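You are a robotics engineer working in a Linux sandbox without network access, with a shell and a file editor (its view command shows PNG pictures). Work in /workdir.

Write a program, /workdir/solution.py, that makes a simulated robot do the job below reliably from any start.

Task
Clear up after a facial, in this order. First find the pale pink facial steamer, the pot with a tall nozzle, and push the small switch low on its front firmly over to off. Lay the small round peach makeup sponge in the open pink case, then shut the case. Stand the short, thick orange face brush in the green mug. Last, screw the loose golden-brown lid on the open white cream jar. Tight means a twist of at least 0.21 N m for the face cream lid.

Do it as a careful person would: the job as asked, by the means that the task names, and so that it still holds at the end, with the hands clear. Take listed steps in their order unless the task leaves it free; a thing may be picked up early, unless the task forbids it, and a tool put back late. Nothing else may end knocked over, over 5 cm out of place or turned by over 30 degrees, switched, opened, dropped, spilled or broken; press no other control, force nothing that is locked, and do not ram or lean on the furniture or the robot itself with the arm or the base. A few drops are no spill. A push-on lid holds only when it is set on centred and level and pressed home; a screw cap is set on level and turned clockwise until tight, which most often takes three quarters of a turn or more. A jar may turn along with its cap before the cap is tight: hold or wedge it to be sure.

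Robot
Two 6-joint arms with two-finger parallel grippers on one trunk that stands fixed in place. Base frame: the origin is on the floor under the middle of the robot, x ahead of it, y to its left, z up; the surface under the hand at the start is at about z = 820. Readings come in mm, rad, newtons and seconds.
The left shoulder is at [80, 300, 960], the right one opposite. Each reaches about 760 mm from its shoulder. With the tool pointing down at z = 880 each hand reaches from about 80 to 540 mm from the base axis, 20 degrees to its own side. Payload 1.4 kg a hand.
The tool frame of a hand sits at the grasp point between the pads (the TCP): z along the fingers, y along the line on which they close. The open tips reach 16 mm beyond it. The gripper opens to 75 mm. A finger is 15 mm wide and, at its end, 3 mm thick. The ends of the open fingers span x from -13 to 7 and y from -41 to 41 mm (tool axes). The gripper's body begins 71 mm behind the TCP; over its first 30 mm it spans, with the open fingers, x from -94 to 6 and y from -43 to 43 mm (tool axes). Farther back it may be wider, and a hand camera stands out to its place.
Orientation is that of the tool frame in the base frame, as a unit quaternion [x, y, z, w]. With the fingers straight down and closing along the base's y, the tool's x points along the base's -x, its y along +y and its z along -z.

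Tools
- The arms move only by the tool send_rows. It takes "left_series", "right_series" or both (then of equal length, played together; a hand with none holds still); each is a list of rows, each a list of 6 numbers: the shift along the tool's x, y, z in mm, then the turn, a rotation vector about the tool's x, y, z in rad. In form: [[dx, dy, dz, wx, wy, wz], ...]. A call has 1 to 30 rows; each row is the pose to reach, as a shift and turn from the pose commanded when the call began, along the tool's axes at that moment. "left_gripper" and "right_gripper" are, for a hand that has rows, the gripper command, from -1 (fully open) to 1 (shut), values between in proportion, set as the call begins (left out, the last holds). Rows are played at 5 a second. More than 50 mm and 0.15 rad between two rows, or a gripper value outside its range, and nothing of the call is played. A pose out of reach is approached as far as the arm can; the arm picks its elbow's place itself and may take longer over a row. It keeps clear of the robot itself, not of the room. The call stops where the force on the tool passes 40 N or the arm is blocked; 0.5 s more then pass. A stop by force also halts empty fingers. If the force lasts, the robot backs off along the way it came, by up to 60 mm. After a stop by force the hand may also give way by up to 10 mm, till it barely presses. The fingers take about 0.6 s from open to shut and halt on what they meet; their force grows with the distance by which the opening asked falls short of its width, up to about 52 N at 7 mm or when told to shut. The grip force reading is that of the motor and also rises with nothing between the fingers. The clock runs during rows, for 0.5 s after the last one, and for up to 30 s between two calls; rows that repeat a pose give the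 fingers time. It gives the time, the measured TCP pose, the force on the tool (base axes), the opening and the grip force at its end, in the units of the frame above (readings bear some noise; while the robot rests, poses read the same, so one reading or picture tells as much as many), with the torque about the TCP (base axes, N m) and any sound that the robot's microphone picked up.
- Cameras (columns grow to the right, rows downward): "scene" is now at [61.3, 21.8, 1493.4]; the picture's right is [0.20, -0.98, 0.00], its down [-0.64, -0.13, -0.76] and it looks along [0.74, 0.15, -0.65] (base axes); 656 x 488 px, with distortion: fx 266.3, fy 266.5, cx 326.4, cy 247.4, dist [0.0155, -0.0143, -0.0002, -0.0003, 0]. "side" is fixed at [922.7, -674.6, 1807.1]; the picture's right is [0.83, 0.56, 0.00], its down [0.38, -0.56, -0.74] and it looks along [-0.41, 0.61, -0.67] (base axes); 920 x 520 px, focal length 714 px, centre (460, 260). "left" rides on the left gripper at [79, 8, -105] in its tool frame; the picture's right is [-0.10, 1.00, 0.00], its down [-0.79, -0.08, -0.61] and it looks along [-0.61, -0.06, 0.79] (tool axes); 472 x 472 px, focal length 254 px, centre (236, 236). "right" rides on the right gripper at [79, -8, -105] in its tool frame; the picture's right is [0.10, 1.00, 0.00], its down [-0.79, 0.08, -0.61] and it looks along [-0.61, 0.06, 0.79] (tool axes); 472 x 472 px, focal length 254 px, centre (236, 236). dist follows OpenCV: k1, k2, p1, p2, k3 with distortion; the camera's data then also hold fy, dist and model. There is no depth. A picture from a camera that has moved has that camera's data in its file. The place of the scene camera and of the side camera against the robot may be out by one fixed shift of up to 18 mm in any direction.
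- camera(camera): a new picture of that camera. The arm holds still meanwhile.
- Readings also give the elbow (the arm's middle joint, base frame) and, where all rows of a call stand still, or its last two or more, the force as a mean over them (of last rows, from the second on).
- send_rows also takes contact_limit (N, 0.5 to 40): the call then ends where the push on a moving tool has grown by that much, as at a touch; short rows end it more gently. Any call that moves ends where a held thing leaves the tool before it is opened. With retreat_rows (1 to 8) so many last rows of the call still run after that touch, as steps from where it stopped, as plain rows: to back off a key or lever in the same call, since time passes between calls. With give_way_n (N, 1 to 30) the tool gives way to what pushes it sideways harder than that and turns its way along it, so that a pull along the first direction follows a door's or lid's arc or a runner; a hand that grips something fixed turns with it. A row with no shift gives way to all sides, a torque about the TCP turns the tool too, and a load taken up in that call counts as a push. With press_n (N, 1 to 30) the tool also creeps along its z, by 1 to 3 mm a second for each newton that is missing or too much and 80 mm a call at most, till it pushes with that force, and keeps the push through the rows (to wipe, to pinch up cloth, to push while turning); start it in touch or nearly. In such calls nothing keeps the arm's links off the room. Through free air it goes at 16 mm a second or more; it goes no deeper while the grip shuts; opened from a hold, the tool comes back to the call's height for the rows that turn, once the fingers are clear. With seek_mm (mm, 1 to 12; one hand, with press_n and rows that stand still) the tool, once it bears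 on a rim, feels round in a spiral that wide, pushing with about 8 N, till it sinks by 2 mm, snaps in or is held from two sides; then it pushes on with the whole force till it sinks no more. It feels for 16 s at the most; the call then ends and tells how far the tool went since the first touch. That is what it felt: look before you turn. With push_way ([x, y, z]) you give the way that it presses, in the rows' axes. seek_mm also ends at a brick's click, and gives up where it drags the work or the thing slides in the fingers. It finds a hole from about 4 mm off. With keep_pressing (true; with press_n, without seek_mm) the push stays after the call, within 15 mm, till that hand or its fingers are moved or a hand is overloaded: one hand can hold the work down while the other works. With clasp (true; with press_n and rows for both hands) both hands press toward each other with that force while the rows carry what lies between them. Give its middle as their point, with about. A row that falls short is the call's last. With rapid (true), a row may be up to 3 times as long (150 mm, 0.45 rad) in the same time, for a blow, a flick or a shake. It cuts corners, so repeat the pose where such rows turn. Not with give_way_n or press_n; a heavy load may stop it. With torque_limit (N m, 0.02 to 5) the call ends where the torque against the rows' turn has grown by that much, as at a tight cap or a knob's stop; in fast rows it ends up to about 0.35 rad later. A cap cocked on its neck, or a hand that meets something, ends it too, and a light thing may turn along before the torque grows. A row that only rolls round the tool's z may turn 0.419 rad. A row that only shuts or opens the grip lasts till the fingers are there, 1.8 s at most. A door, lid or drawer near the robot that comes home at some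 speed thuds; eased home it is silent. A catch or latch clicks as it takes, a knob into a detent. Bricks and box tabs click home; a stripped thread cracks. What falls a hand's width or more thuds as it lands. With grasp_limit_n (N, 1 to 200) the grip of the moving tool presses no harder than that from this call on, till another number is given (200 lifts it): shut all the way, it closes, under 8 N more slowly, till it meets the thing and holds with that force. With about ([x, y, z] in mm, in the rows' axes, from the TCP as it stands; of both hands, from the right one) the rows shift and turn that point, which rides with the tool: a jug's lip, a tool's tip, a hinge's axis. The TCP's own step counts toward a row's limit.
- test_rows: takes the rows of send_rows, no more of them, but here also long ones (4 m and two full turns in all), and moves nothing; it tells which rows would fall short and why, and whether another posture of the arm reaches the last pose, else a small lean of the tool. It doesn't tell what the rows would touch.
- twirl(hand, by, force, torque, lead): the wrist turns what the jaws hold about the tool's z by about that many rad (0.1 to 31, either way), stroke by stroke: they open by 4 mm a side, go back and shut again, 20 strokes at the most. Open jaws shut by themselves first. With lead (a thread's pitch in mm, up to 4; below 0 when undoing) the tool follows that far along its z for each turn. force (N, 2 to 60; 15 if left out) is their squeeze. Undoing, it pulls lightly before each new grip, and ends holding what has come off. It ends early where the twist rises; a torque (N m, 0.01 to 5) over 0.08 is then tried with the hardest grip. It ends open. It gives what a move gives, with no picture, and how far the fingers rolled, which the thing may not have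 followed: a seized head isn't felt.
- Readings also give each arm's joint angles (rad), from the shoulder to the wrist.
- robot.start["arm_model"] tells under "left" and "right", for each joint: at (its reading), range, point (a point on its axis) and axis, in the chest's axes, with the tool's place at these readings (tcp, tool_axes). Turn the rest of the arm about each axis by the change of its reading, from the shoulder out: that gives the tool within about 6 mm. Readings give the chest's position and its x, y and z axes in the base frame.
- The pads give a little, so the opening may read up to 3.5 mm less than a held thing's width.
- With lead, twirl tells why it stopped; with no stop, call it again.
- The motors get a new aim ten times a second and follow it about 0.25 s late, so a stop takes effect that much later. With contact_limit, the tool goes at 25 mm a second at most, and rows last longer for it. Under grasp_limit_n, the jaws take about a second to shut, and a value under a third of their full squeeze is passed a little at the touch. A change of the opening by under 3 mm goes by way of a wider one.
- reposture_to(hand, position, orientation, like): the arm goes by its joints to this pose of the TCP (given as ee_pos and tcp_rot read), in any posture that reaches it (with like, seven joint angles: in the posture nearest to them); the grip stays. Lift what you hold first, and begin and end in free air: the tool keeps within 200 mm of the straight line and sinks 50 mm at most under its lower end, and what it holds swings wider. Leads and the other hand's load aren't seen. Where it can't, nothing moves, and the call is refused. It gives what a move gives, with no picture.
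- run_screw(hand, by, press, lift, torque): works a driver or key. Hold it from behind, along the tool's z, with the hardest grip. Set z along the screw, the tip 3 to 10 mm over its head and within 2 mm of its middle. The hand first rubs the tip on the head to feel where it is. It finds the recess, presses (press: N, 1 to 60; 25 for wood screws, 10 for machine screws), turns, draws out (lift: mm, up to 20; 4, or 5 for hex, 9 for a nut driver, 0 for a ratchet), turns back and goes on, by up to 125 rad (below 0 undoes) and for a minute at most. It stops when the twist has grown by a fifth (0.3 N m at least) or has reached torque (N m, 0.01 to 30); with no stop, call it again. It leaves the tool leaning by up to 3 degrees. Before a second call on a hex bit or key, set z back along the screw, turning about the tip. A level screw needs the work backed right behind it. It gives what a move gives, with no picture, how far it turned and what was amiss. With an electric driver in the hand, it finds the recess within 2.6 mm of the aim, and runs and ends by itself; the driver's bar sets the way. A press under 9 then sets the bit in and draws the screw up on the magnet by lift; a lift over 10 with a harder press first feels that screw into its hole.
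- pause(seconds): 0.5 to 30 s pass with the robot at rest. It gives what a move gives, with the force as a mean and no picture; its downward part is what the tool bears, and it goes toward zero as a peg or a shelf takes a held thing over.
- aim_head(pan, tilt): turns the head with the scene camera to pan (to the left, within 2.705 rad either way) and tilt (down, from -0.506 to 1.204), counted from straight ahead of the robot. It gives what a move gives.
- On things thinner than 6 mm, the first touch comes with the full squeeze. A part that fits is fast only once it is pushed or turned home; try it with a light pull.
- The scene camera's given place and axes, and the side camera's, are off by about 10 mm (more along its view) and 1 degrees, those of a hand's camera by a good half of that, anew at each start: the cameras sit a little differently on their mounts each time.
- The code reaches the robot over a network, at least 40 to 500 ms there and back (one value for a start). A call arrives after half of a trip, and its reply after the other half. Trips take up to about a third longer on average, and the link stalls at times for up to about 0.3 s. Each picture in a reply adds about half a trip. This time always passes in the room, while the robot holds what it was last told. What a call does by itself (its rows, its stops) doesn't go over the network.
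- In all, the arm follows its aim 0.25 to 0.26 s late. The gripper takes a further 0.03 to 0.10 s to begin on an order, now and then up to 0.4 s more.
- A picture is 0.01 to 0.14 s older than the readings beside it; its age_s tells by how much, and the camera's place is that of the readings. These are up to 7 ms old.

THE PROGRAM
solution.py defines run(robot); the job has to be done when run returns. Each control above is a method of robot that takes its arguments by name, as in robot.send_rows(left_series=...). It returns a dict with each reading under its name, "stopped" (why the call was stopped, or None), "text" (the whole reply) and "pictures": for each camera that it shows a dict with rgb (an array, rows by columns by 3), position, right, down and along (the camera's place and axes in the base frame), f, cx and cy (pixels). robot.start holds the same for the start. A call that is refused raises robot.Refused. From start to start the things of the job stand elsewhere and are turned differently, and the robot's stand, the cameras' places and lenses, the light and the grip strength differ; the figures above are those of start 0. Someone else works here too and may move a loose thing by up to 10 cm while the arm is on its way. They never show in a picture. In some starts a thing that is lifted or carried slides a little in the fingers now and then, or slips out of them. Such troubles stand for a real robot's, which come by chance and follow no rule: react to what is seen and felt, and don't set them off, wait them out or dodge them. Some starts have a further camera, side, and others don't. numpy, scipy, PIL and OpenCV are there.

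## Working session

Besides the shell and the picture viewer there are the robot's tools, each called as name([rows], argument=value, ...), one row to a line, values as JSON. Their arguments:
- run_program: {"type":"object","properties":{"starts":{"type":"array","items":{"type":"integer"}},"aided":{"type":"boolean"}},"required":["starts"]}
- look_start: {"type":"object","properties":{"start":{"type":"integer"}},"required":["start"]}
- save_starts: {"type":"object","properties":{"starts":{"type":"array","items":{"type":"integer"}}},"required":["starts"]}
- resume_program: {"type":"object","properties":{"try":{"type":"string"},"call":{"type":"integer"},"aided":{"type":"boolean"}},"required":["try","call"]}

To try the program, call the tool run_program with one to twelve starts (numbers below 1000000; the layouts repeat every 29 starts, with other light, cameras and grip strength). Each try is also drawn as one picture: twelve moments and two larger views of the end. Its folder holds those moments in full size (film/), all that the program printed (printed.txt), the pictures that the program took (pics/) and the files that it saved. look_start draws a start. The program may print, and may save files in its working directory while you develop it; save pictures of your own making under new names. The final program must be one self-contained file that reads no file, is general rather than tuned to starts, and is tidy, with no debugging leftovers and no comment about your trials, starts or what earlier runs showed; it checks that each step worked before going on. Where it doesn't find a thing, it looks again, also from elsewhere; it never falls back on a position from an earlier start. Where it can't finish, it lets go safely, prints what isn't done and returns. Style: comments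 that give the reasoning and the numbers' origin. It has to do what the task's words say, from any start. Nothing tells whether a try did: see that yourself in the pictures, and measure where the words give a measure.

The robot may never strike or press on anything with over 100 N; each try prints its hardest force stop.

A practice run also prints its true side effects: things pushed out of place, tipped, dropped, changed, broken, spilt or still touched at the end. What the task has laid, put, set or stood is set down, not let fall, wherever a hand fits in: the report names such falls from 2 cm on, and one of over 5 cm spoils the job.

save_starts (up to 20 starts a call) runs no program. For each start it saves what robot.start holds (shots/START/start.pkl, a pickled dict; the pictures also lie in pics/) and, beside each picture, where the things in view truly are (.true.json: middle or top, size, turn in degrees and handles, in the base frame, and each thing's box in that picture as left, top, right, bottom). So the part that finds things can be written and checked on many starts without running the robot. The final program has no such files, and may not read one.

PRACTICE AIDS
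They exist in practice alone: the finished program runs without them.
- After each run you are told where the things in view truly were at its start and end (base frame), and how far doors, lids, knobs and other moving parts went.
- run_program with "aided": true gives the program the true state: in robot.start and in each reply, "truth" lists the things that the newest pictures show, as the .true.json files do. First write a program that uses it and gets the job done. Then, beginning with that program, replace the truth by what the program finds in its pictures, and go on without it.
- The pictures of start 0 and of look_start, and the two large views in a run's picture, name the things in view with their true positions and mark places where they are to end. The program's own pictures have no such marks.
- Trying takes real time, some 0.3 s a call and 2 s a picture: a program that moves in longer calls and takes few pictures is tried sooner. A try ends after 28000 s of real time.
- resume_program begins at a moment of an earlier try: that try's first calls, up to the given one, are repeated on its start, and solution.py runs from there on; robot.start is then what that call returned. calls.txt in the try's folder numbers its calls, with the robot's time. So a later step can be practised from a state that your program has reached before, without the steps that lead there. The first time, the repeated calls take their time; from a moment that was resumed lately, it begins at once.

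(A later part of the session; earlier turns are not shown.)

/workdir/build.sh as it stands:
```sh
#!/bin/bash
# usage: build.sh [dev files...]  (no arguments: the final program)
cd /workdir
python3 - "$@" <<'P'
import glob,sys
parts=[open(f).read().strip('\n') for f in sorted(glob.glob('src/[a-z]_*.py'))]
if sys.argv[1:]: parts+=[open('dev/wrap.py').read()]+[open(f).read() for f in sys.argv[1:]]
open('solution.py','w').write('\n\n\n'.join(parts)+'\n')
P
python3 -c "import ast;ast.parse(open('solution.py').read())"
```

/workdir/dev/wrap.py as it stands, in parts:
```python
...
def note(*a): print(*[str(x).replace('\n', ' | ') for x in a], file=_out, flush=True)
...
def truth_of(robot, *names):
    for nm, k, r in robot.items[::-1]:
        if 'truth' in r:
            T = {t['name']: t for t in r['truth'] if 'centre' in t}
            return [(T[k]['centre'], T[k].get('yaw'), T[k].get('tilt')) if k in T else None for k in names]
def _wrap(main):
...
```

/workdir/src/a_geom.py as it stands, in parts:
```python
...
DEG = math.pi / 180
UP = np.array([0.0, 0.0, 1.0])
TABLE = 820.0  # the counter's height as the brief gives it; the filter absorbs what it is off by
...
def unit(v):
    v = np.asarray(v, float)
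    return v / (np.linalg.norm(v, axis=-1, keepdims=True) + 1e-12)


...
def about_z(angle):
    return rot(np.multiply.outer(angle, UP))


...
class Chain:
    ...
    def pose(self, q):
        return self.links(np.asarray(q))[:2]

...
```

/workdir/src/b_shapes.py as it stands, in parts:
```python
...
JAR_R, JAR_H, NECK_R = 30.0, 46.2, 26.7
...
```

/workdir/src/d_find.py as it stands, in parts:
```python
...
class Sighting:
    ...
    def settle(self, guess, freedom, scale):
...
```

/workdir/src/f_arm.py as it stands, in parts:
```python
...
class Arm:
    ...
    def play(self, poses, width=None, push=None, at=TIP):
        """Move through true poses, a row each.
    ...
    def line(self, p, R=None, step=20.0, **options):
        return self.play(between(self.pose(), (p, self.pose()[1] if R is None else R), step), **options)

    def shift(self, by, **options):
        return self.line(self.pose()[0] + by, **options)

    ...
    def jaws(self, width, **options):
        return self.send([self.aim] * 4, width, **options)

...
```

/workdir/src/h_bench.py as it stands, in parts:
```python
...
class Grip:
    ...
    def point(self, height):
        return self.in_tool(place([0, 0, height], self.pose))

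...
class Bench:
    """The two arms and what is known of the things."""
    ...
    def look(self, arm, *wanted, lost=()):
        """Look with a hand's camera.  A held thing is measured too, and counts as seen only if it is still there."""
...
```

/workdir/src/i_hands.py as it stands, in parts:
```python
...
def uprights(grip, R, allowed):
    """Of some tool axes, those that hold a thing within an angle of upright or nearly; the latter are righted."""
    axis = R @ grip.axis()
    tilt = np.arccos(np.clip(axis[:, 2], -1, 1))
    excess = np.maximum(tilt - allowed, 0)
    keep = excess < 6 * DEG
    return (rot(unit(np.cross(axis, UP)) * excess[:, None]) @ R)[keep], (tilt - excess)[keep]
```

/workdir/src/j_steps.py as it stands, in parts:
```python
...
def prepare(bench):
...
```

```bash
cd /workdir
cat > dev/e1.py <<'P'
def experiment(bench, arm, plan):
    grip = arm.held; foot = grip.point(0)
    level = uprights(grip, plan.R[None], 0)[0][0]; outward = unit(-level[:, 0] * [1, 1, 0])
    def at(R, back, height): return bench["jar"][:3] + (JAR_H + height) * UP - back * outward - R @ foot, R
    def tell(r, tag):
        p, R = arm.pose(); T = truth_of(bench.robot, 'face cream lid', 'face cream jar')
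        note(tag, p + R @ foot - bench['jar'][:3], 'F', np.array(r.get('left_mean force', arm.force)), 'Tz', arm.torque[2], 'e6', np.degrees(arm.aim - arm.q)[5].round(1), r['stopped'] or '', r['heard'], T, T and all(T) and round((T[0][1] - T[1][1]) % 360))
    arm.line(*at(level, 0, 20))
    for off in (3, 2.2, 1.5, .7, 0):
        tell(arm.settle(*at(level, off, 4)), f'hover {off}')
        tell(arm.line(*at(level, off, -7), step=3), 'down')
        p, R = arm.pose()
        if (p + R @ foot)[2] < TABLE + 42: break
        arm.line(*at(level, off, 8))
    p, R = arm.pose()
    tell(arm.play([(p, R)] * 3, push=-8 * UP, at=foot), 'press')
    tell(arm.play([(p, R)] * 3, push=-1 * UP, at=foot), 'ease')
    centre = arm.pose()[0] + arm.pose()[1] @ foot
    def turned(a): R = about_z(-a * DEG) @ level; return centre - R @ foot, R
    start = 0; after = 0
    for stroke, Ns in enumerate(((12, 24, 36), (36, 24, 12), (36,) * 4, (36,) * 4, (36,) * 4, (36,) * 4)):
        last = 0; marks = np.linspace(start, 50, len(Ns) + 1)
        for a, b, N in zip(marks, marks[1:], Ns):
            if N != last: arm.play([turned(a)] * 4, push=np.outer(np.linspace(last, N, 4), -UP), at=foot)
            tell(arm.play([turned(c) for c in np.linspace(a, b, 7)], push=-N * UP, at=foot), f'turn {N}'); last = N
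            after += arm.torque[2] > .27
        tell(arm.play([turned(50)] * 4, push=np.outer([.7, .4, .1, 0], -N * UP), at=foot), 'unload')
        if after >= 4: break
        p, R = arm.pose(); centre[:2] = (p + R @ foot)[:2]; centre[2] -= .6
        arm.jaws(72); start = -20
        arm.play([turned(a) for a in np.linspace(50, start, 14)]); arm.settle(*turned(start))
        arm.jaws(0, grasp_limit_n=200)
        if arm.width < 55: break
    arm.jaws(75); arm.held = None; arm.shift(60 * UP); bench.look(arm)

def main(robot):
    bench = Bench(robot)
    prepare(bench)
    for step in (stand_brush, screw_lid):
        note('=====', step.__name__)
        try: step(bench)
        except Trouble: note(traceback.format_exc()[-300:])
run = _wrap(main)
P
./build.sh dev/e1.py
```

```text
(no output)
```

run_program(starts=[15,2], aided=true)

```text
start 15: the program ran to its end; ended at 196 s after 111 calls; force stops 0; side effects: cab jar1 was pushed out of place; picture: runs/015_start15/film.png
truly, at the start (base frame, mm): steamer switch middle [726.0, 215.0, 836.0], turned to 9.0 degrees (shut -9.0, open 9.0); makeup sponge middle [610.0, 80.0, 834.0]; travel soap case top [445.0, -91.0, 823.0], turned -79.0 degrees; travel soap case lid middle [485.0, -83.0, 892.0], turned to 100.0 degrees (shut 0.0, open 140.0); silicone face brush middle [429.0, 401.0, 879.0], turned 69.0 degrees; mint mug top [451.0, 554.0, 824.0], turned 94.0 degrees; face cream jar middle [613.0, 222.0, 843.0], turned 106.0 degrees; electric toothbrush middle [419.0, -330.0, 840.0], turned -90.0 degrees; mouthwash bottle middle [450.0, -400.0, 904.0], turned -90.0 degrees; mouthwash cap middle [450.0, -400.0, 982.0], turned -90.0 degrees; electric toothbrush middle [429.0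, -445.0, 840.0], turned -90.0 degrees; face cream lid middle [470.0, 140.0, 826.0], turned -90.0 degrees; travel soap case middle [445.0, -91.0, 838.0], turned -79.0 degrees; hand soap bottle middle [520.0, -500.0, 886.0], turned -90.0 degrees; hand soap pump middle [509.0, -500.0, 975.0], slid to -0.0 (shut 0.0, open 12.0); tooth mug middle [450.0, 570.0, 869.0], turned 94.0 degrees
truly, at the end (base frame, mm): steamer switch middle [726.0, 215.0, 836.0], turned to 9.0 degrees (shut -9.0, open 9.0); makeup sponge middle [610.0, 80.0, 834.0]; travel soap case top [445.0, -91.0, 823.0], turned -79.0 degrees; travel soap case lid middle [485.0, -83.0, 892.0], turned to 100.0 degrees (shut 0.0, open 140.0); silicone face brush middle [449.0, 556.0, 883.0], turned 68.0 degrees; mint mug top [451.0, 554.0, 824.0], turned 94.0 degrees; face cream jar middle [644.0, 260.0, 843.0], turned 158.0 degrees; face cream lid middle [644.0, 260.0, 865.0], turned -53.0 degrees; facial steamer middle [814.0, 210.0, 927.0], turned -90.0 degrees; comb middle [765.0, 360.0, 822.0], turned -82.0 degrees; folded glasses middle [650.0, 470.0, 841.0], turned -85.0 degrees; steamer nozzle middle [856.0, 210.0, 1056.0], turned to -0.0 degrees (shut 0.0, open 45.0); UV start key middle [842.0, 355.0, 865.0], slid to -0.0 (shut 0.0, open 3.0); gel nail tip middle [740.0, -57.0, 849.0], turned -90.0 degrees; jade bangle middle [755.0, 490.0, 825.0], turned -90.0 degrees; gel nail tip middle [740.0, -76.0, 849.0], turned -90.0 degrees
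truly, parts that move: steamer switch turns from -9 (shut) to 9 (open) degrees: 9 at the start, 9 to 9 on the way, 9 at the end; travel soap case lid turns from 0 (shut) to 140 (open) degrees: 100 at the start, 100 to 100 on the way, 100 at the end; hand soap pump slides from 0 (shut) to 12 (open) mm: -0 at the start, -0 to -0 on the way, -0 at the end; left bench drawer slides from 0 (shut) to 400 (open) mm: 0 at the start, 0 to 0 on the way, 0 at the end; UV start key slides from 0 (shut) to 3 (open) mm: -0 at the start, -0 to -0 on the way, -0 at the end; ultrasonic start key slides from 0 (shut) to 3 (open) mm: -0 at the start, -0 to -0 on the way, -0 at the end; middle bench drawer slides from 0 (shut) to 400 (open) mm: 0 at the start, 0 to 0 on the way, 0 at the end; steamer nozzle turns from 0 (shut) to 45 (open) degrees: -0 at the start, -0 to -0 on the way, -0 at the end

start 2: the program ran to its end; ended at 249 s after 138 calls; force stops 0; side effects: none; picture: runs/015_start2/film.png
truly, at the start (base frame, mm): steamer switch middle [726.0, 165.0, 836.0], turned to 9.0 degrees (shut -9.0, open 9.0); makeup sponge middle [610.0, 30.0, 834.0]; travel soap case top [480.0, -116.0, 823.0], turned 171.0 degrees; travel soap case lid middle [474.0, -156.0, 892.0], turned to 100.0 degrees (shut 0.0, open 140.0); silicone face brush middle [602.0, 211.0, 879.0], turned 157.0 degrees; mint mug top [406.0, 471.0, 824.0], turned -166.0 degrees; face cream jar middle [449.0, 242.0, 843.0], turned 109.0 degrees; electric toothbrush middle [419.0, -380.0, 840.0], turned -90.0 degrees; mouthwash bottle middle [450.0, -450.0, 904.0], turned -90.0 degrees; tooth mug middle [391.0, 467.0, 869.0], turned -166.0 degrees; mouthwash cap middle [450.0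, -450.0, 982.0], turned -90.0 degrees; travel soap case middle [480.0, -116.0, 838.0], turned 171.0 degrees; electric toothbrush middle [429.0, -495.0, 840.0], turned -90.0 degrees; face cream lid middle [470.0, 90.0, 826.0], turned -90.0 degrees; nail polish cap middle [650.0, -200.0, 858.0], turned -90.0 degrees; nail polish bottle middle [650.0, -200.0, 837.0], turned -90.0 degrees
truly, at the end (base frame, mm): steamer switch middle [726.0, 165.0, 836.0], turned to 9.0 degrees (shut -9.0, open 9.0); makeup sponge middle [610.0, 30.0, 834.0]; travel soap case top [480.0, -116.0, 823.0], turned 171.0 degrees; travel soap case lid middle [474.0, -156.0, 892.0], turned to 100.0 degrees (shut 0.0, open 140.0); silicone face brush middle [403.0, 470.0, 883.0], turned -163.0 degrees; mint mug top [406.0, 471.0, 824.0], turned -166.0 degrees; face cream jar middle [440.0, 246.0, 843.0], turned 25.0 degrees; face cream lid middle [440.0, 246.0, 864.0], turned 53.0 degrees; tooth mug middle [391.0, 467.0, 869.0], turned -166.0 degrees; folded glasses middle [650.0, 420.0, 841.0], turned -85.0 degrees; left bench drawer middle [560.0, 396.0, 669.0], slid to 0.0 (shut 0.0, open 400.0); comb middle [765.0, 310.0, 822.0], turned -82.0 degrees; mouthwash cap middle [450.0, -450.0, 982.0], turned -90.0 degrees; travel soap case middle [480.0, -116.0, 838.0], turned 171.0 degrees; jade bangle middle [755.0, 440.0, 825.0], turned -90.0 degrees; mouthwash bottle middle [450.0, -450.0, 904.0], turned -90.0 degrees
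truly, parts that move: steamer switch turns from -9 (shut) to 9 (open) degrees: 9 at the start, 9 to 9 on the way, 9 at the end; travel soap case lid turns from 0 (shut) to 140 (open) degrees: 100 at the start, 100 to 100 on the way, 100 at the end; left bench drawer slides from 0 (shut) to 400 (open) mm: 0 at the start, 0 to 0 on the way, 0 at the end; UV start key slides from 0 (shut) to 3 (open) mm: -0 at the start, -0 to -0 on the way, -0 at the end; steamer nozzle turns from 0 (shut) to 45 (open) degrees: -0 at the start, -0 to -0 on the way, -0 at the end; middle bench drawer slides from 0 (shut) to 400 (open) mm: 0 at the start, 0 to 0 on the way, 0 at the end
```

```bash
cd /workdir && for d in runs/015_*; do echo $d; sed -n '/screw_lid/,$p' $d/out.txt | grep -v settle | sed 's/\.0\([],)]\)/\1/g' | cut -c1-180; done
```

```text
runs/015_start15
===== screw_lid
#39 travel left [449.  152.5 890.9] q [-21.  76. 100. -59.   1.   1.] lean 35
    MOVED ['jar']
#41 look left ('lid',) case:0.98/0.80/16.5 jar:0.66/0.66/23.1 lid:0.98/1.00/13.6 sponge:0.95/0.97/14.8
#43 look left ('lid',) jar:- lid:0.98/1.00/0.4 sponge:0.95/0.99/0.8
    MOVED ['jar']
#52 look left () lid:0.98/0.99 jar:0.63/0.63/10.3 sponge:0.97/1.00/0.3
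    held [ 0.8  0.2 11.7] [-34.5   0.4] w 58.0
#52 travel left [584.3 233.6 938.7] q [-11.  50.  50. -30.  17.  26.] lean 35
    MOVED ['jar']
#54 look left ('jar',) lid:0.98/0.94 jar:0.65/0.65/18.3 switch:0.81/0.74/2.1
    held [ 1.1  0.3 11.2] [-34.8   0.3] w 58.0
    MOVED ['jar']
#56 look left ('jar',) lid:0.98/0.96 jar:0.93/0.93/3.2 switch:0.82/0.75/0.5
    held [ 1.   0.3 11.4] [-35.    0.4] w 58.0
#56 travel left [602.2 226.1 938.4] q [-11.  45.  41. -27.  17.  26.] lean 35
#58 look left ('jar',) lid:0.98/0.93 jar:0.92/0.92/0.3 switch:0.85/0.74/0.2
    held [ 1.   0.3 11.4] [-35.    0.4] w 58.0
#60 look left ('jar',) lid:0.98/0.93 jar:0.94/0.94/0.1 switch:0.85/0.72/0.2
    held [ 1.1  0.3 11.3] [-35.    0.3] w 58.0
hover 3 [-3.  -1.  50.7] F [-0.8  0.4 -0.7] Tz -0.05 e6 -0.1   [([613, 220, 878], -51, 1), ([613, 222, 843], 106, 0)] 203
down [-1.1 -1.2 45.9] F [ 0.1 -0.3  2.7] Tz -0.01 e6 -0.1   [([614, 220, 874], -51, 2), ([613, 222, 843], 106, 0)] 203
hover 2.2 [-2.1 -0.8 50.4] F [ 2.4 -0.6 -0.2] Tz -0.02 e6 -0.1   [([613, 219, 877], -51, 1), ([613, 222, 843], 106, 0)] 203
down [-1.7 -0.9 44.5] F [-1.1  0.1  4.3] Tz -0.01 e6 -0.1   [([614, 220, 873], -50, 1), ([614, 222, 843], 106, 0)] 204
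hover 1.5 [-0.5 -0.8 50.6] F [ 2.4 -0.9  0.7] Tz 0.03 e6 -0.1   [([615, 219, 878], -51, 1), ([614, 222, 843], 106, 0)] 203
down [ 0.2 -1.2 44.6] F [ 4.4 -1.3  5.6] Tz -0.01 e6 0.2   [([615, 219, 873], -51, 0), ([614, 222, 843], 106, 0)] 203
hover 0.7 [ 0.2 -1.1 50.6] F [ 7.2 -1.8  0.7] Tz -0.04 e6 0.0   [([615, 219, 877], -51, 1), ([614, 222, 843], 106, 0)] 203
down [ 2.5 -0.3 45. ] F [ 5.2 -1.6  5. ] Tz 0.03 e6 -0.2   [([618, 219, 873], -51, 0), ([614, 222, 843], 106, 0)] 203
hover 0 [-0.  -0.2 50. ] F [-3.9  0.4  0.7] Tz -0.03 e6 0.2   [([615, 219, 878], -51, 1), ([612, 222, 843], 108, 0)] 201
down [ 2.8  0.2 44.7] F [ 4.1 -1.6  6.4] Tz 0.03 e6 0.1   [([618, 219, 873], -51, 1), ([614, 222, 843], 108, 0)] 201
press [-1.7  0.7 42.8] F [ 3.  -0.9  7.5] Tz -0.05 e6 0.3   [([615, 220, 872], -51, 1), ([614, 222, 843], 108, 0)] 201
ease [-1.3  1.4 45.1] F [-5.5  0.8 -0.8] Tz 0.02 e6 0.2   [([614, 221, 873], -51, 1), ([614, 222, 843], 108, 0)] 201
turn 12 [-10.2   3.8  34.5] F [ 5.4 -1.1  9.5] Tz 0.14 e6 -1.1   [([608, 222, 866], -67, 0), ([608, 222, 843], 109, 0)] 184
#95 send_rows STOPPED stopped in row 6 (left hand): the arm was blocked; the commanded pose is now the measured one {}
#96 send_rows STOPPED stopped in row 13 (left hand): the arm was blocked; the commanded pose is now the measured one {}
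turn 24 [-0.3  2.7 37.2] F [ 3.8 -1.1 22.1] Tz -0.02 e6 0.0 stopped in row 13 (left hand): the arm was blocked; the commanded pose is now the measured one  [([615, 221, 866], -84, 
#97 send_rows STOPPED stopped in row 10 (left hand): the arm was blocked; the commanded pose is now the measured one {}
#98 send_rows STOPPED stopped in row 9 (left hand): the arm was blocked; the commanded pose is now the measured one {}
turn 36 [ 8.   4.6 36.3] F [-3.7  0.4  4.2] Tz -0.11 e6 0.0 stopped in row 9 (left hand): the arm was blocked; the commanded pose is now the measured one  [([624, 224, 866], -85, 2
unload [-10.4   5.   37.5] F [-5.4 -0.3 -0.2] Tz -0.02 e6 -0.0   [([605, 225, 867], -101, 3), ([604, 225, 845], 110, 3)] 149
#111 look left () jar:- steamer:0.93/0.69/0.8 switch:0.90/0.78/1.0
cpu 8.652006061
runs/015_start2
===== screw_lid
#36 travel left [455.9  97.8 897.7] q [-27.  49.  52. -14.  -0.  -3.] lean 10
#38 look left ('lid',) case:0.99/0.82/2.7 lid:0.97/1.00/1.3 sponge:0.97/1.00/2.2 switch:0.78/0.67/18.7
#40 look left ('lid',) case:0.98/0.95/1.0 lid:0.98/0.98/0.6 sponge:0.96/1.00/0.8
#51 look left () lid:0.99/1.00 case:0.92/0.98/0.3 sponge:0.97/1.00/0.3
    held [-1.6  0.1 10.4] [-9.3  0.5] w 60.1
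#51 travel left [468.4 249.5 938.2] q [-7. 57. 57. -8.  3. 16.] lean 9
#53 look left ('jar',) lid:0.98/1.00 jar:0.94/0.94/2.0 sponge:0.97/1.00/1.6
    held [-1.5  0.  10.2] [-9.6  0.3] w 60.1
#57 look left ('jar',) lid:0.98/1.00 jar:0.91/0.91/0.2 sponge:0.97/1.00/0.4
    held [-1.5  0.1 10.1] [-9.6  0.5] w 60.1
hover 3 [-3.  -0.2 50.1] F [-4.   0.3 -1.1] Tz 0.0 e6 0.1   [([446, 241, 878], -50, 0), ([449, 242, 843], 109, 0)] 201
down [-0.3 -0.3 45. ] F [ 1.4 -0.5  4.6] Tz -0.04 e6 0.2   [([449, 241, 873], -50, 1), ([449, 242, 843], 109, 0)] 201
hover 2.2 [-2.1 -0.9 49.9] F [ 3.6 -1.   0.3] Tz 0.04 e6 -0.2   [([447, 240, 877], -50, 0), ([449, 242, 843], 109, 0)] 201
down [-3.4  0.2 44.7] F [ 2.6 -0.8  7.1] Tz 0.01 e6 0.1   [([446, 241, 873], -50, 0), ([449, 242, 843], 108, 0)] 202
hover 1.5 [-1.8  0.3 49.5] F [-1.1  0.  -1.8] Tz -0.01 e6 0.1   [([448, 241, 877], -50, 0), ([449, 242, 843], 108, 0)] 202
down [ 1.8 -0.4 45.1] F [ 4.4 -0.7  6.9] Tz 0.05 e6 -0.1   [([451, 241, 873], -50, 1), ([449, 242, 843], 108, 0)] 202
hover 0.7 [ 1.9  0.  51.7] F [ 4.2 -0.7 -0.8] Tz 0.02 e6 -0.0   [([451, 241, 878], -50, 0), ([449, 242, 843], 108, 0)] 202
down [ 2.2 -0.6 44.9] F [ 1.  -0.2  5.7] Tz -0.03 e6 0.2   [([452, 241, 873], -50, 1), ([449, 242, 843], 108, 0)] 202
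hover 0 [ 0.7 -0.3 49.9] F [ 2.9 -0.8 -0.3] Tz 0.01 e6 -0.2   [([450, 241, 877], -50, 0), ([449, 242, 843], 108, 0)] 202
down [ 0.5 -0.2 45.1] F [ 0.7 -0.6  5.2] Tz 0.01 e6 0.1   [([450, 242, 873], -50, 0), ([449, 242, 843], 108, 0)] 202
press [-4.2 -1.1 44.6] F [1.3 0.4 7.5] Tz -0.04 e6 0.0   [([446, 241, 873], -50, 1), ([449, 242, 843], 108, 0)] 202
ease [-4.6 -1.2 45.9] F [-4.4  1.  -1.3] Tz -0.03 e6 0.1   [([445, 241, 873], -50, 1), ([449, 242, 843], 108, 0)] 202
turn 12 [-7.9  1.2 37.4] F [-0.6  0.6  6.6] Tz 0.07 e6 -0.5   [([442, 243, 866], -66, 1), ([443, 243, 844], 95, 1)] 199
turn 24 [-8.5  1.8 35.4] F [ 3.9 -0.2 18.8] Tz 0.08 e6 -0.6   [([443, 243, 865], -83, 0), ([443, 243, 843], 95, 0)] 182
turn 36 [-12.    2.5  29.6] F [ 1.4  0.4 27. ] Tz 0.04 e6 -0.4   [([443, 243, 865], -100, 0), ([443, 243, 843], 95, 0)] 165
unload [-7.1  1.2 38.8] F [-3.2  1.2 -2.9] Tz 0.02 e6 -0.1   [([443, 243, 866], -100, 0), ([443, 243, 844], 95, 0)] 165
turn 36 [-12.2   3.2  34.9] F [ 0.8 -0.6 28.7] Tz 0.08 e6 -1.3   [([443, 243, 865], -122, 0), ([443, 243, 843], 95, 0)] 143
turn 24 [-9.2  2.1 40.9] F [ 0.2  0.9 20.4] Tz 0.06 e6 -1.2   [([443, 243, 865], -145, 0), ([443, 243, 843], 94, 0)] 121
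turn 12 [-8.9  2.6 42.5] F [-1.3  0.2  8.7] Tz 0.08 e6 -0.8   [([443, 243, 865], -168, 0), ([443, 243, 843], 94, 0)] 98
unload [-8.4  2.4 43.9] F [-4.5  1.3  0.1] Tz 0.05 e6 -0.4   [([443, 243, 865], -169, 0), ([443, 243, 843], 94, 0)] 97
turn 36 [-13.5   3.6  35.8] F [ 1.6 -0.4 30.6] Tz 0.1 e6 -1.0   [([442, 245, 864], 174, 0), ([442, 245, 843], 93, 0)] 81
turn 36 [-13.9   4.2  35.5] F [-0.3  0.6 29.8] Tz 0.08 e6 -0.7   [([442, 245, 864], 157, 0), ([442, 245, 843], 93, 0)] 64
turn 36 [-14.2   4.7  35.3] F [ 2.9  0.3 30.8] Tz 0.07 e6 -0.9   [([442, 245, 864], 140, 0), ([442, 245, 843], 93, 0)] 47
turn 36 [-14.4   5.1  35.3] F [-1.8  0.2 29.2] Tz 0.24 e6 -1.5   [([442, 245, 864], 123, 0), ([442, 245, 843], 92, 0)] 31
unload [-10.1   3.7  45.1] F [-1.5  0.7 -0.6] Tz 0.0 e6 -0.1   [([442, 244, 864], 122, 0), ([442, 244, 843], 90, 0)] 32
turn 36 [-16.4   6.2  34.1] F [ 2.5 -0.6 30.5] Tz 0.29 e6 -2.6   [([440, 248, 864], 107, 0), ([440, 248, 843], 79, 0)] 28
turn 36 [-16.4   7.1  34. ] F [ 1.1 -0.1 29. ] Tz 0.28 e6 -2.3   [([440, 248, 864], 89, 0), ([440, 248, 843], 62, 0)] 27
turn 36 [-16.9   7.6  34.1] F [ 2.  -0.3 29.9] Tz 0.33 e6 -2.1   [([440, 248, 864], 72, 0), ([440, 248, 843], 44, 0)] 28
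turn 36 [-16.8   6.8  34.1] F [ 1.4 -0.3 30.1] Tz 0.3 e6 -2.1   [([440, 246, 864], 54, 0), ([440, 246, 843], 27, 0)] 27
unload [-11.7   5.3  43.7] F [-1.4  0.7 -0.2] Tz 0.07 e6 -0.6   [([440, 246, 864], 53, 0), ([440, 246, 843], 25, 0)] 28
#138 look left () jar:- sponge:0.96/0.88/0.5
cpu 6.059011448
```

```bash
cd /workdir && ls && cat build.sh && wc -l src/*.py dev/*.py && cat src/a_geom.py src/b_shapes.py
```

```text
all.txt
build.sh
dev
dump.py
dump2.py
pics
runs
shots
solution.py
src
start0
tr.py
v
#!/bin/bash
# usage: build.sh [dev files...]  (no arguments: the final program)
cd /workdir
python3 - "$@" <<'P'
import glob,sys
parts=[open(f).read().strip('\n') for f in sorted(glob.glob('src/[a-z]_*.py'))]
if sys.argv[1:]: parts+=[open('dev/wrap.py').read()]+[open(f).read() for f in sys.argv[1:]]
open('solution.py','w').write('\n\n\n'.join(parts)+'\n')
P
python3 -c "import ast;ast.parse(open('solution.py').read())"
   126 src/a_geom.py
    75 src/b_shapes.py
    97 src/c_view.py
   233 src/d_find.py
    89 src/e_belief.py
   165 src/f_arm.py
   126 src/g_room.py
   166 src/h_bench.py
    94 src/i_hands.py
   157 src/j_steps.py
    22 dev/cams.py
    29 dev/col.py
    43 dev/e1.py
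    17 dev/e2.py
    79 dev/fing.py
    29 dev/fing2.py
    16 dev/g2.py
    22 dev/grip_view.py
    79 dev/kin.py
    50 dev/lib.py
    15 dev/mont.py
    35 dev/plan1.py
    16 dev/plan2.py
    19 dev/plan3.py
    50 dev/pnp.py
    48 dev/pnp2.py
    23 dev/pnp3.py
    42 dev/replay.py
    21 dev/show.py
    20 dev/stiff.py
    23 dev/stiff2.py
    12 dev/stiff3.py
    18 dev/stiff4.py
    10 dev/t1.py
    13 dev/t2.py
    19 dev/t3.py
    11 dev/t4.py
     6 dev/t5.py
    15 dev/t6.py
    38 dev/t7.py
    47 dev/vis0.py
    62 dev/wrap.py
    25 dev/x1.py
    40 dev/x2.py
    38 dev/x3.py
    47 dev/xlib.py
    10 dev/z1.py
     8 dev/z2.py
  2445 total
"""Clear up after a facial: steamer off, sponge into its case, case shut, brush into the mug, lid onto the jar.

The scene camera finds the things roughly.  Every picture, the hand cameras' too, is matched against the things'
outlines, and a Kalman filter learns from these matches both where the things stand and how far the cameras and
joints are off their readings.  All planning is done in that corrected frame.  Units are mm, rad and newtons.
"""
import math

import cv2
import numpy as np
from scipy.spatial.transform import Rotation

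DEG = math.pi / 180
UP = np.array([0.0, 0.0, 1.0])
TABLE = 820.0  # the counter's height as the brief gives it; the filter absorbs what it is off by


class Trouble(Exception):
    """A step cannot be done, or did not work."""


# ---------------------------------------------------------------------------------------------------- geometry

def unit(v):
    v = np.asarray(v, float)
    return v / (np.linalg.norm(v, axis=-1, keepdims=True) + 1e-12)


def norm(v):
    return np.linalg.norm(v, axis=-1)


def rot(vector):
    return Rotation.from_rotvec(np.asarray(vector, float)).as_matrix()


def rotvec(R):
    return Rotation.from_matrix(R).as_rotvec()


def heading(angle):
    return np.stack([np.cos(angle), np.sin(angle), np.zeros(np.shape(angle))], -1)


def about_z(angle):
    return rot(np.multiply.outer(angle, UP))


def tool_axes(azimuth, lean=0.0, roll=0.0):
    """Fingers down with the camera behind, rolled about their length, then leaned toward the azimuth."""
    tip = rot(np.multiply.outer(lean, [0.0, -1.0, 0.0]))
    return about_z(azimuth) @ tip @ about_z(roll) @ np.diag([-1.0, 1.0, -1.0])


def grid(*axes):
    return [g.ravel() for g in np.meshgrid(*axes, indexing="ij")]


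class Chain:
    """An arm's kinematics in closed form, for any number of poses at once.

    Its own angles are: the swing of the arm's plane, the upper arm's rise, the elbow's bend, the wrist's pitch,
    the wrist's lean out of the plane, and the roll.  The last two axes meet in one point, the wrist.
    """

    def __init__(self, model, chest):
        real = [0, 1, 3, 4, 5, 6]  # the third of the seven joints is a dummy
        point, axis = np.array(model["point"])[real] + chest, unit(np.array(model["axis"])[real])
        tcp = np.array(model["tcp"]) + chest
        axes = Rotation.from_matrix(np.array(model["tool_axes"]).T).as_matrix()
        wrist = point[5] + axis[5] * ((point[4] - point[5]) @ axis[5])
        self.foot = np.array([point[0, 0], point[0, 1], point[1, 2]])
        self.offset = norm(point[1] - self.foot)
        self.upper, self.fore, self.knuckle = norm(np.diff(np.vstack([point[1:4], wrist]), axis=0))
        self.wrist = axes.T @ (wrist - tcp)
        sign = np.sign([axis[0, 2], -1, 1, 1, axis[4, 0], axis[5, 2]])
        travel = (np.array(model["range"])[real] - np.array(model["at"])[real, None]) * sign[:, None]
        self.limits = np.sort(self.solve(tcp, axes)[0][:, None] + travel)

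    def solve(self, p, R):
        """Angles for a TCP pose, and the reach that is left over (below 0 where the pose is too far)."""
        w = p + R @ self.wrist - self.foot
        swing = np.arctan2(w[..., 1], w[..., 0])
        out, x, z = heading(swing), R[..., 0], R[..., 2]
        pitch = np.arctan2((z * out).sum(-1), -z[..., 2])
        r = norm(w[..., :2]) - self.offset - self.knuckle * np.sin(pitch)
        h = w[..., 2] + self.knuckle * np.cos(pitch)
        span = np.hypot(r, h)
        bend = np.arccos(np.clip((span ** 2 - self.upper ** 2 - self.fore ** 2) / (2 * self.upper * self.fore), -1, 1))
        rise = np.arctan2(h, r) + np.arctan2(self.fore * np.sin(bend), self.upper + self.fore * np.cos(bend))
        hinge = out * np.cos(pitch)[..., None] + UP * np.sin(pitch)[..., None]
        lean = np.arcsin(np.clip((z * np.cross(UP, out)).sum(-1), -1, 1))
        roll = np.arctan2((x * np.cross(z, hinge)).sum(-1), -(x * hinge).sum(-1))
        q = np.stack(np.broadcast_arrays(swing, rise, bend, rise - bend - pitch, lean, roll), -1)
        return q, self.upper + self.fore - span

    def slack(self, q):
        """How far the angles are from the nearest joint stop."""
        return np.minimum(q - self.limits[:, 0], self.limits[:, 1] - q).min(-1)

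    def links(self, q):
        """TCP pose, and the places of the elbow, the pitch joint and the wrist."""
        swing, rise, bend, flex, lean, roll = np.moveaxis(q, -1, 0)
        out = heading(swing)

        def in_plane(angle):
            return out * np.cos(angle)[..., None] + UP * np.sin(angle)[..., None]

        elbow = self.foot + self.offset * out + self.upper * in_plane(rise)
        joint = elbow + self.fore * in_plane(rise - bend)
        hinge, ahead = in_plane(rise - bend - flex), in_plane(rise - bend - flex - math.pi / 2)
        wrist = joint + self.knuckle * ahead
        z = ahead * np.cos(lean)[..., None] + np.cross(UP, out) * np.sin(lean)[..., None]
        x = np.cross(z, hinge) * np.sin(roll)[..., None] - hinge * np.cos(roll)[..., None]
        R = np.stack([x, np.cross(z, x), z], -1)
        return wrist - R @ self.wrist, R, elbow, joint, wrist

    def pose(self, q):
        return self.links(np.asarray(q))[:2]

    def torques(self, q, point, force):
        """The joint torques (N m) with which a point of the tool exerts a force."""
        p, R = self.pose(np.vstack([q, q + 1e-5 * np.eye(6)]))
        spots = p + R @ point
        return (spots[1:] - spots[0]) @ force / 1e-5 / 1000


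# ------------------------------------------------------------------------------------------------------ shapes
# A thing's pose is seven numbers: its foot (x, y, z), two tilts, its turn, and the angle of its hinged part.
# Its shape is a list of convex parts.  The sizes were measured in close pictures.

SPONGE_R, SPONGE_H = 26.8, 27.5
CASE_L, CASE_W, CASE_H = 50.0, 34.0, 35.5  # half length, half width, height; the hinge is on its +y side
HINGE = np.array([0.0, 34.0, 38.0])
BRUSH = [(0, 10.5), (5, 12.3), (27, 15.5), (40, 13.8), (71, 8.0), (81, 8.3), (103, 10.6), (112, 6.1), (118, 1.8)]
MUG_R, MUG_H = 38.0, 98.0
JAR_R, JAR_H, NECK_R = 30.0, 46.2, 26.7
LID_R, LID_H = 29.9, 13.0
PIVOT = np.array([0.0, 0.0, 16.0])  # the steamer's frame sits under its rocker's axle, x pointing into the pot
CIRCLE = heading(np.linspace(0, 2 * math.pi, 48, endpoint=False))


def lathe(profile):
    """Points on a body of revolution, from (height, radius) pairs."""
    return np.vstack([r * CIRCLE + z * UP for z, r in profile])


def rounded_box(low, high, radius):
    corners = np.stack(grid(*zip(np.add(low, radius), np.subtract(high, radius))), -1)
    ball = lathe([(math.sin(a), math.cos(a)) for a in np.linspace(-1.57, 1.57, 5)])[::4]
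    return (corners[:, None] + ball * radius).reshape(-1, 3)


def case_ring(z, inset=0.0, corner=16.5):
    return np.sign(CIRCLE + 1e-9) * [CASE_L - corner, CASE_W - corner, 0] + CIRCLE * (corner - inset) + z * UP


SWITCH_BOX = rounded_box([3, -34.7, -0.5], [30.5, 24, 28.5], 5)
PARTS = {
    "sponge": [lathe([(SPONGE_H / 2 * (1 + np.sign(a) * abs(math.sin(a)) ** 1.1), SPONGE_R * math.cos(a) ** 1.1)
                      for a in np.linspace(-1.5, 1.5, 15)])],
    "brush": [lathe(BRUSH[:5]), lathe(BRUSH[4:6]), lathe(BRUSH[5:])],
    "mug": [lathe([(0, 32.5), (3, 34), (MUG_H, MUG_R)])],
    "lid": [lathe([(0, LID_R), (10.3, LID_R), (11.6, LID_R - 0.4), (LID_H, 26)])],
    "jar": [lathe([(JAR_H, NECK_R)]), lathe([(36, NECK_R), (JAR_H, NECK_R)]),
            lathe([(0, 27.5), (4, JAR_R), (31, JAR_R), (35, 28)])],
    "case": [np.vstack([case_ring(0, 5.4), case_ring(6), case_ring(CASE_H)]),
             np.vstack([case_ring(36, 0.5), case_ring(40.2, 0.5)])],
    "switch": [rounded_box([-4, -10, 6], [1, 10, 25], 0.8), SWITCH_BOX],
    "steamer": [lathe([(2, 53), (20, 57.5), (45, 57), (80, 53), (113, 40)]) + [82.5, -5.3, 0], SWITCH_BOX],
}
HEIGHT = {"sponge": SPONGE_H, "brush": 118, "mug": MUG_H, "lid": LID_H, "jar": JAR_H, "case": 60, "switch": 30,
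          "steamer": 115}


def attitude(pose):
    return about_z(pose[5]) @ rot([pose[3], pose[4], 0])


def place(points, pose):
    return pose[:3] + np.asarray(points, float) @ attitude(pose).T


def swung(points, angle):
    """Points of the shut case lid, in the case's frame, once it stands open by an angle."""
    return HINGE + (np.asarray(points, float) - HINGE) @ rot([-angle, 0, 0]).T


def shape(name, pose):
    parts = list(PARTS[name])
    if name == "case":
        parts[1] = swung(parts[1], pose[6])
    if name == "switch":
        parts[0] = PIVOT + (parts[0] - PIVOT) @ rot([0, pose[6], 0]).T
    foot, axes = pose[:3], attitude(pose)
    return [foot + part @ axes.T for part in parts]


def standing(x, y, turn=0.0, hinge=0.0):
    return np.array([x, y, TABLE, 0.0, 0.0, turn, hinge])
```

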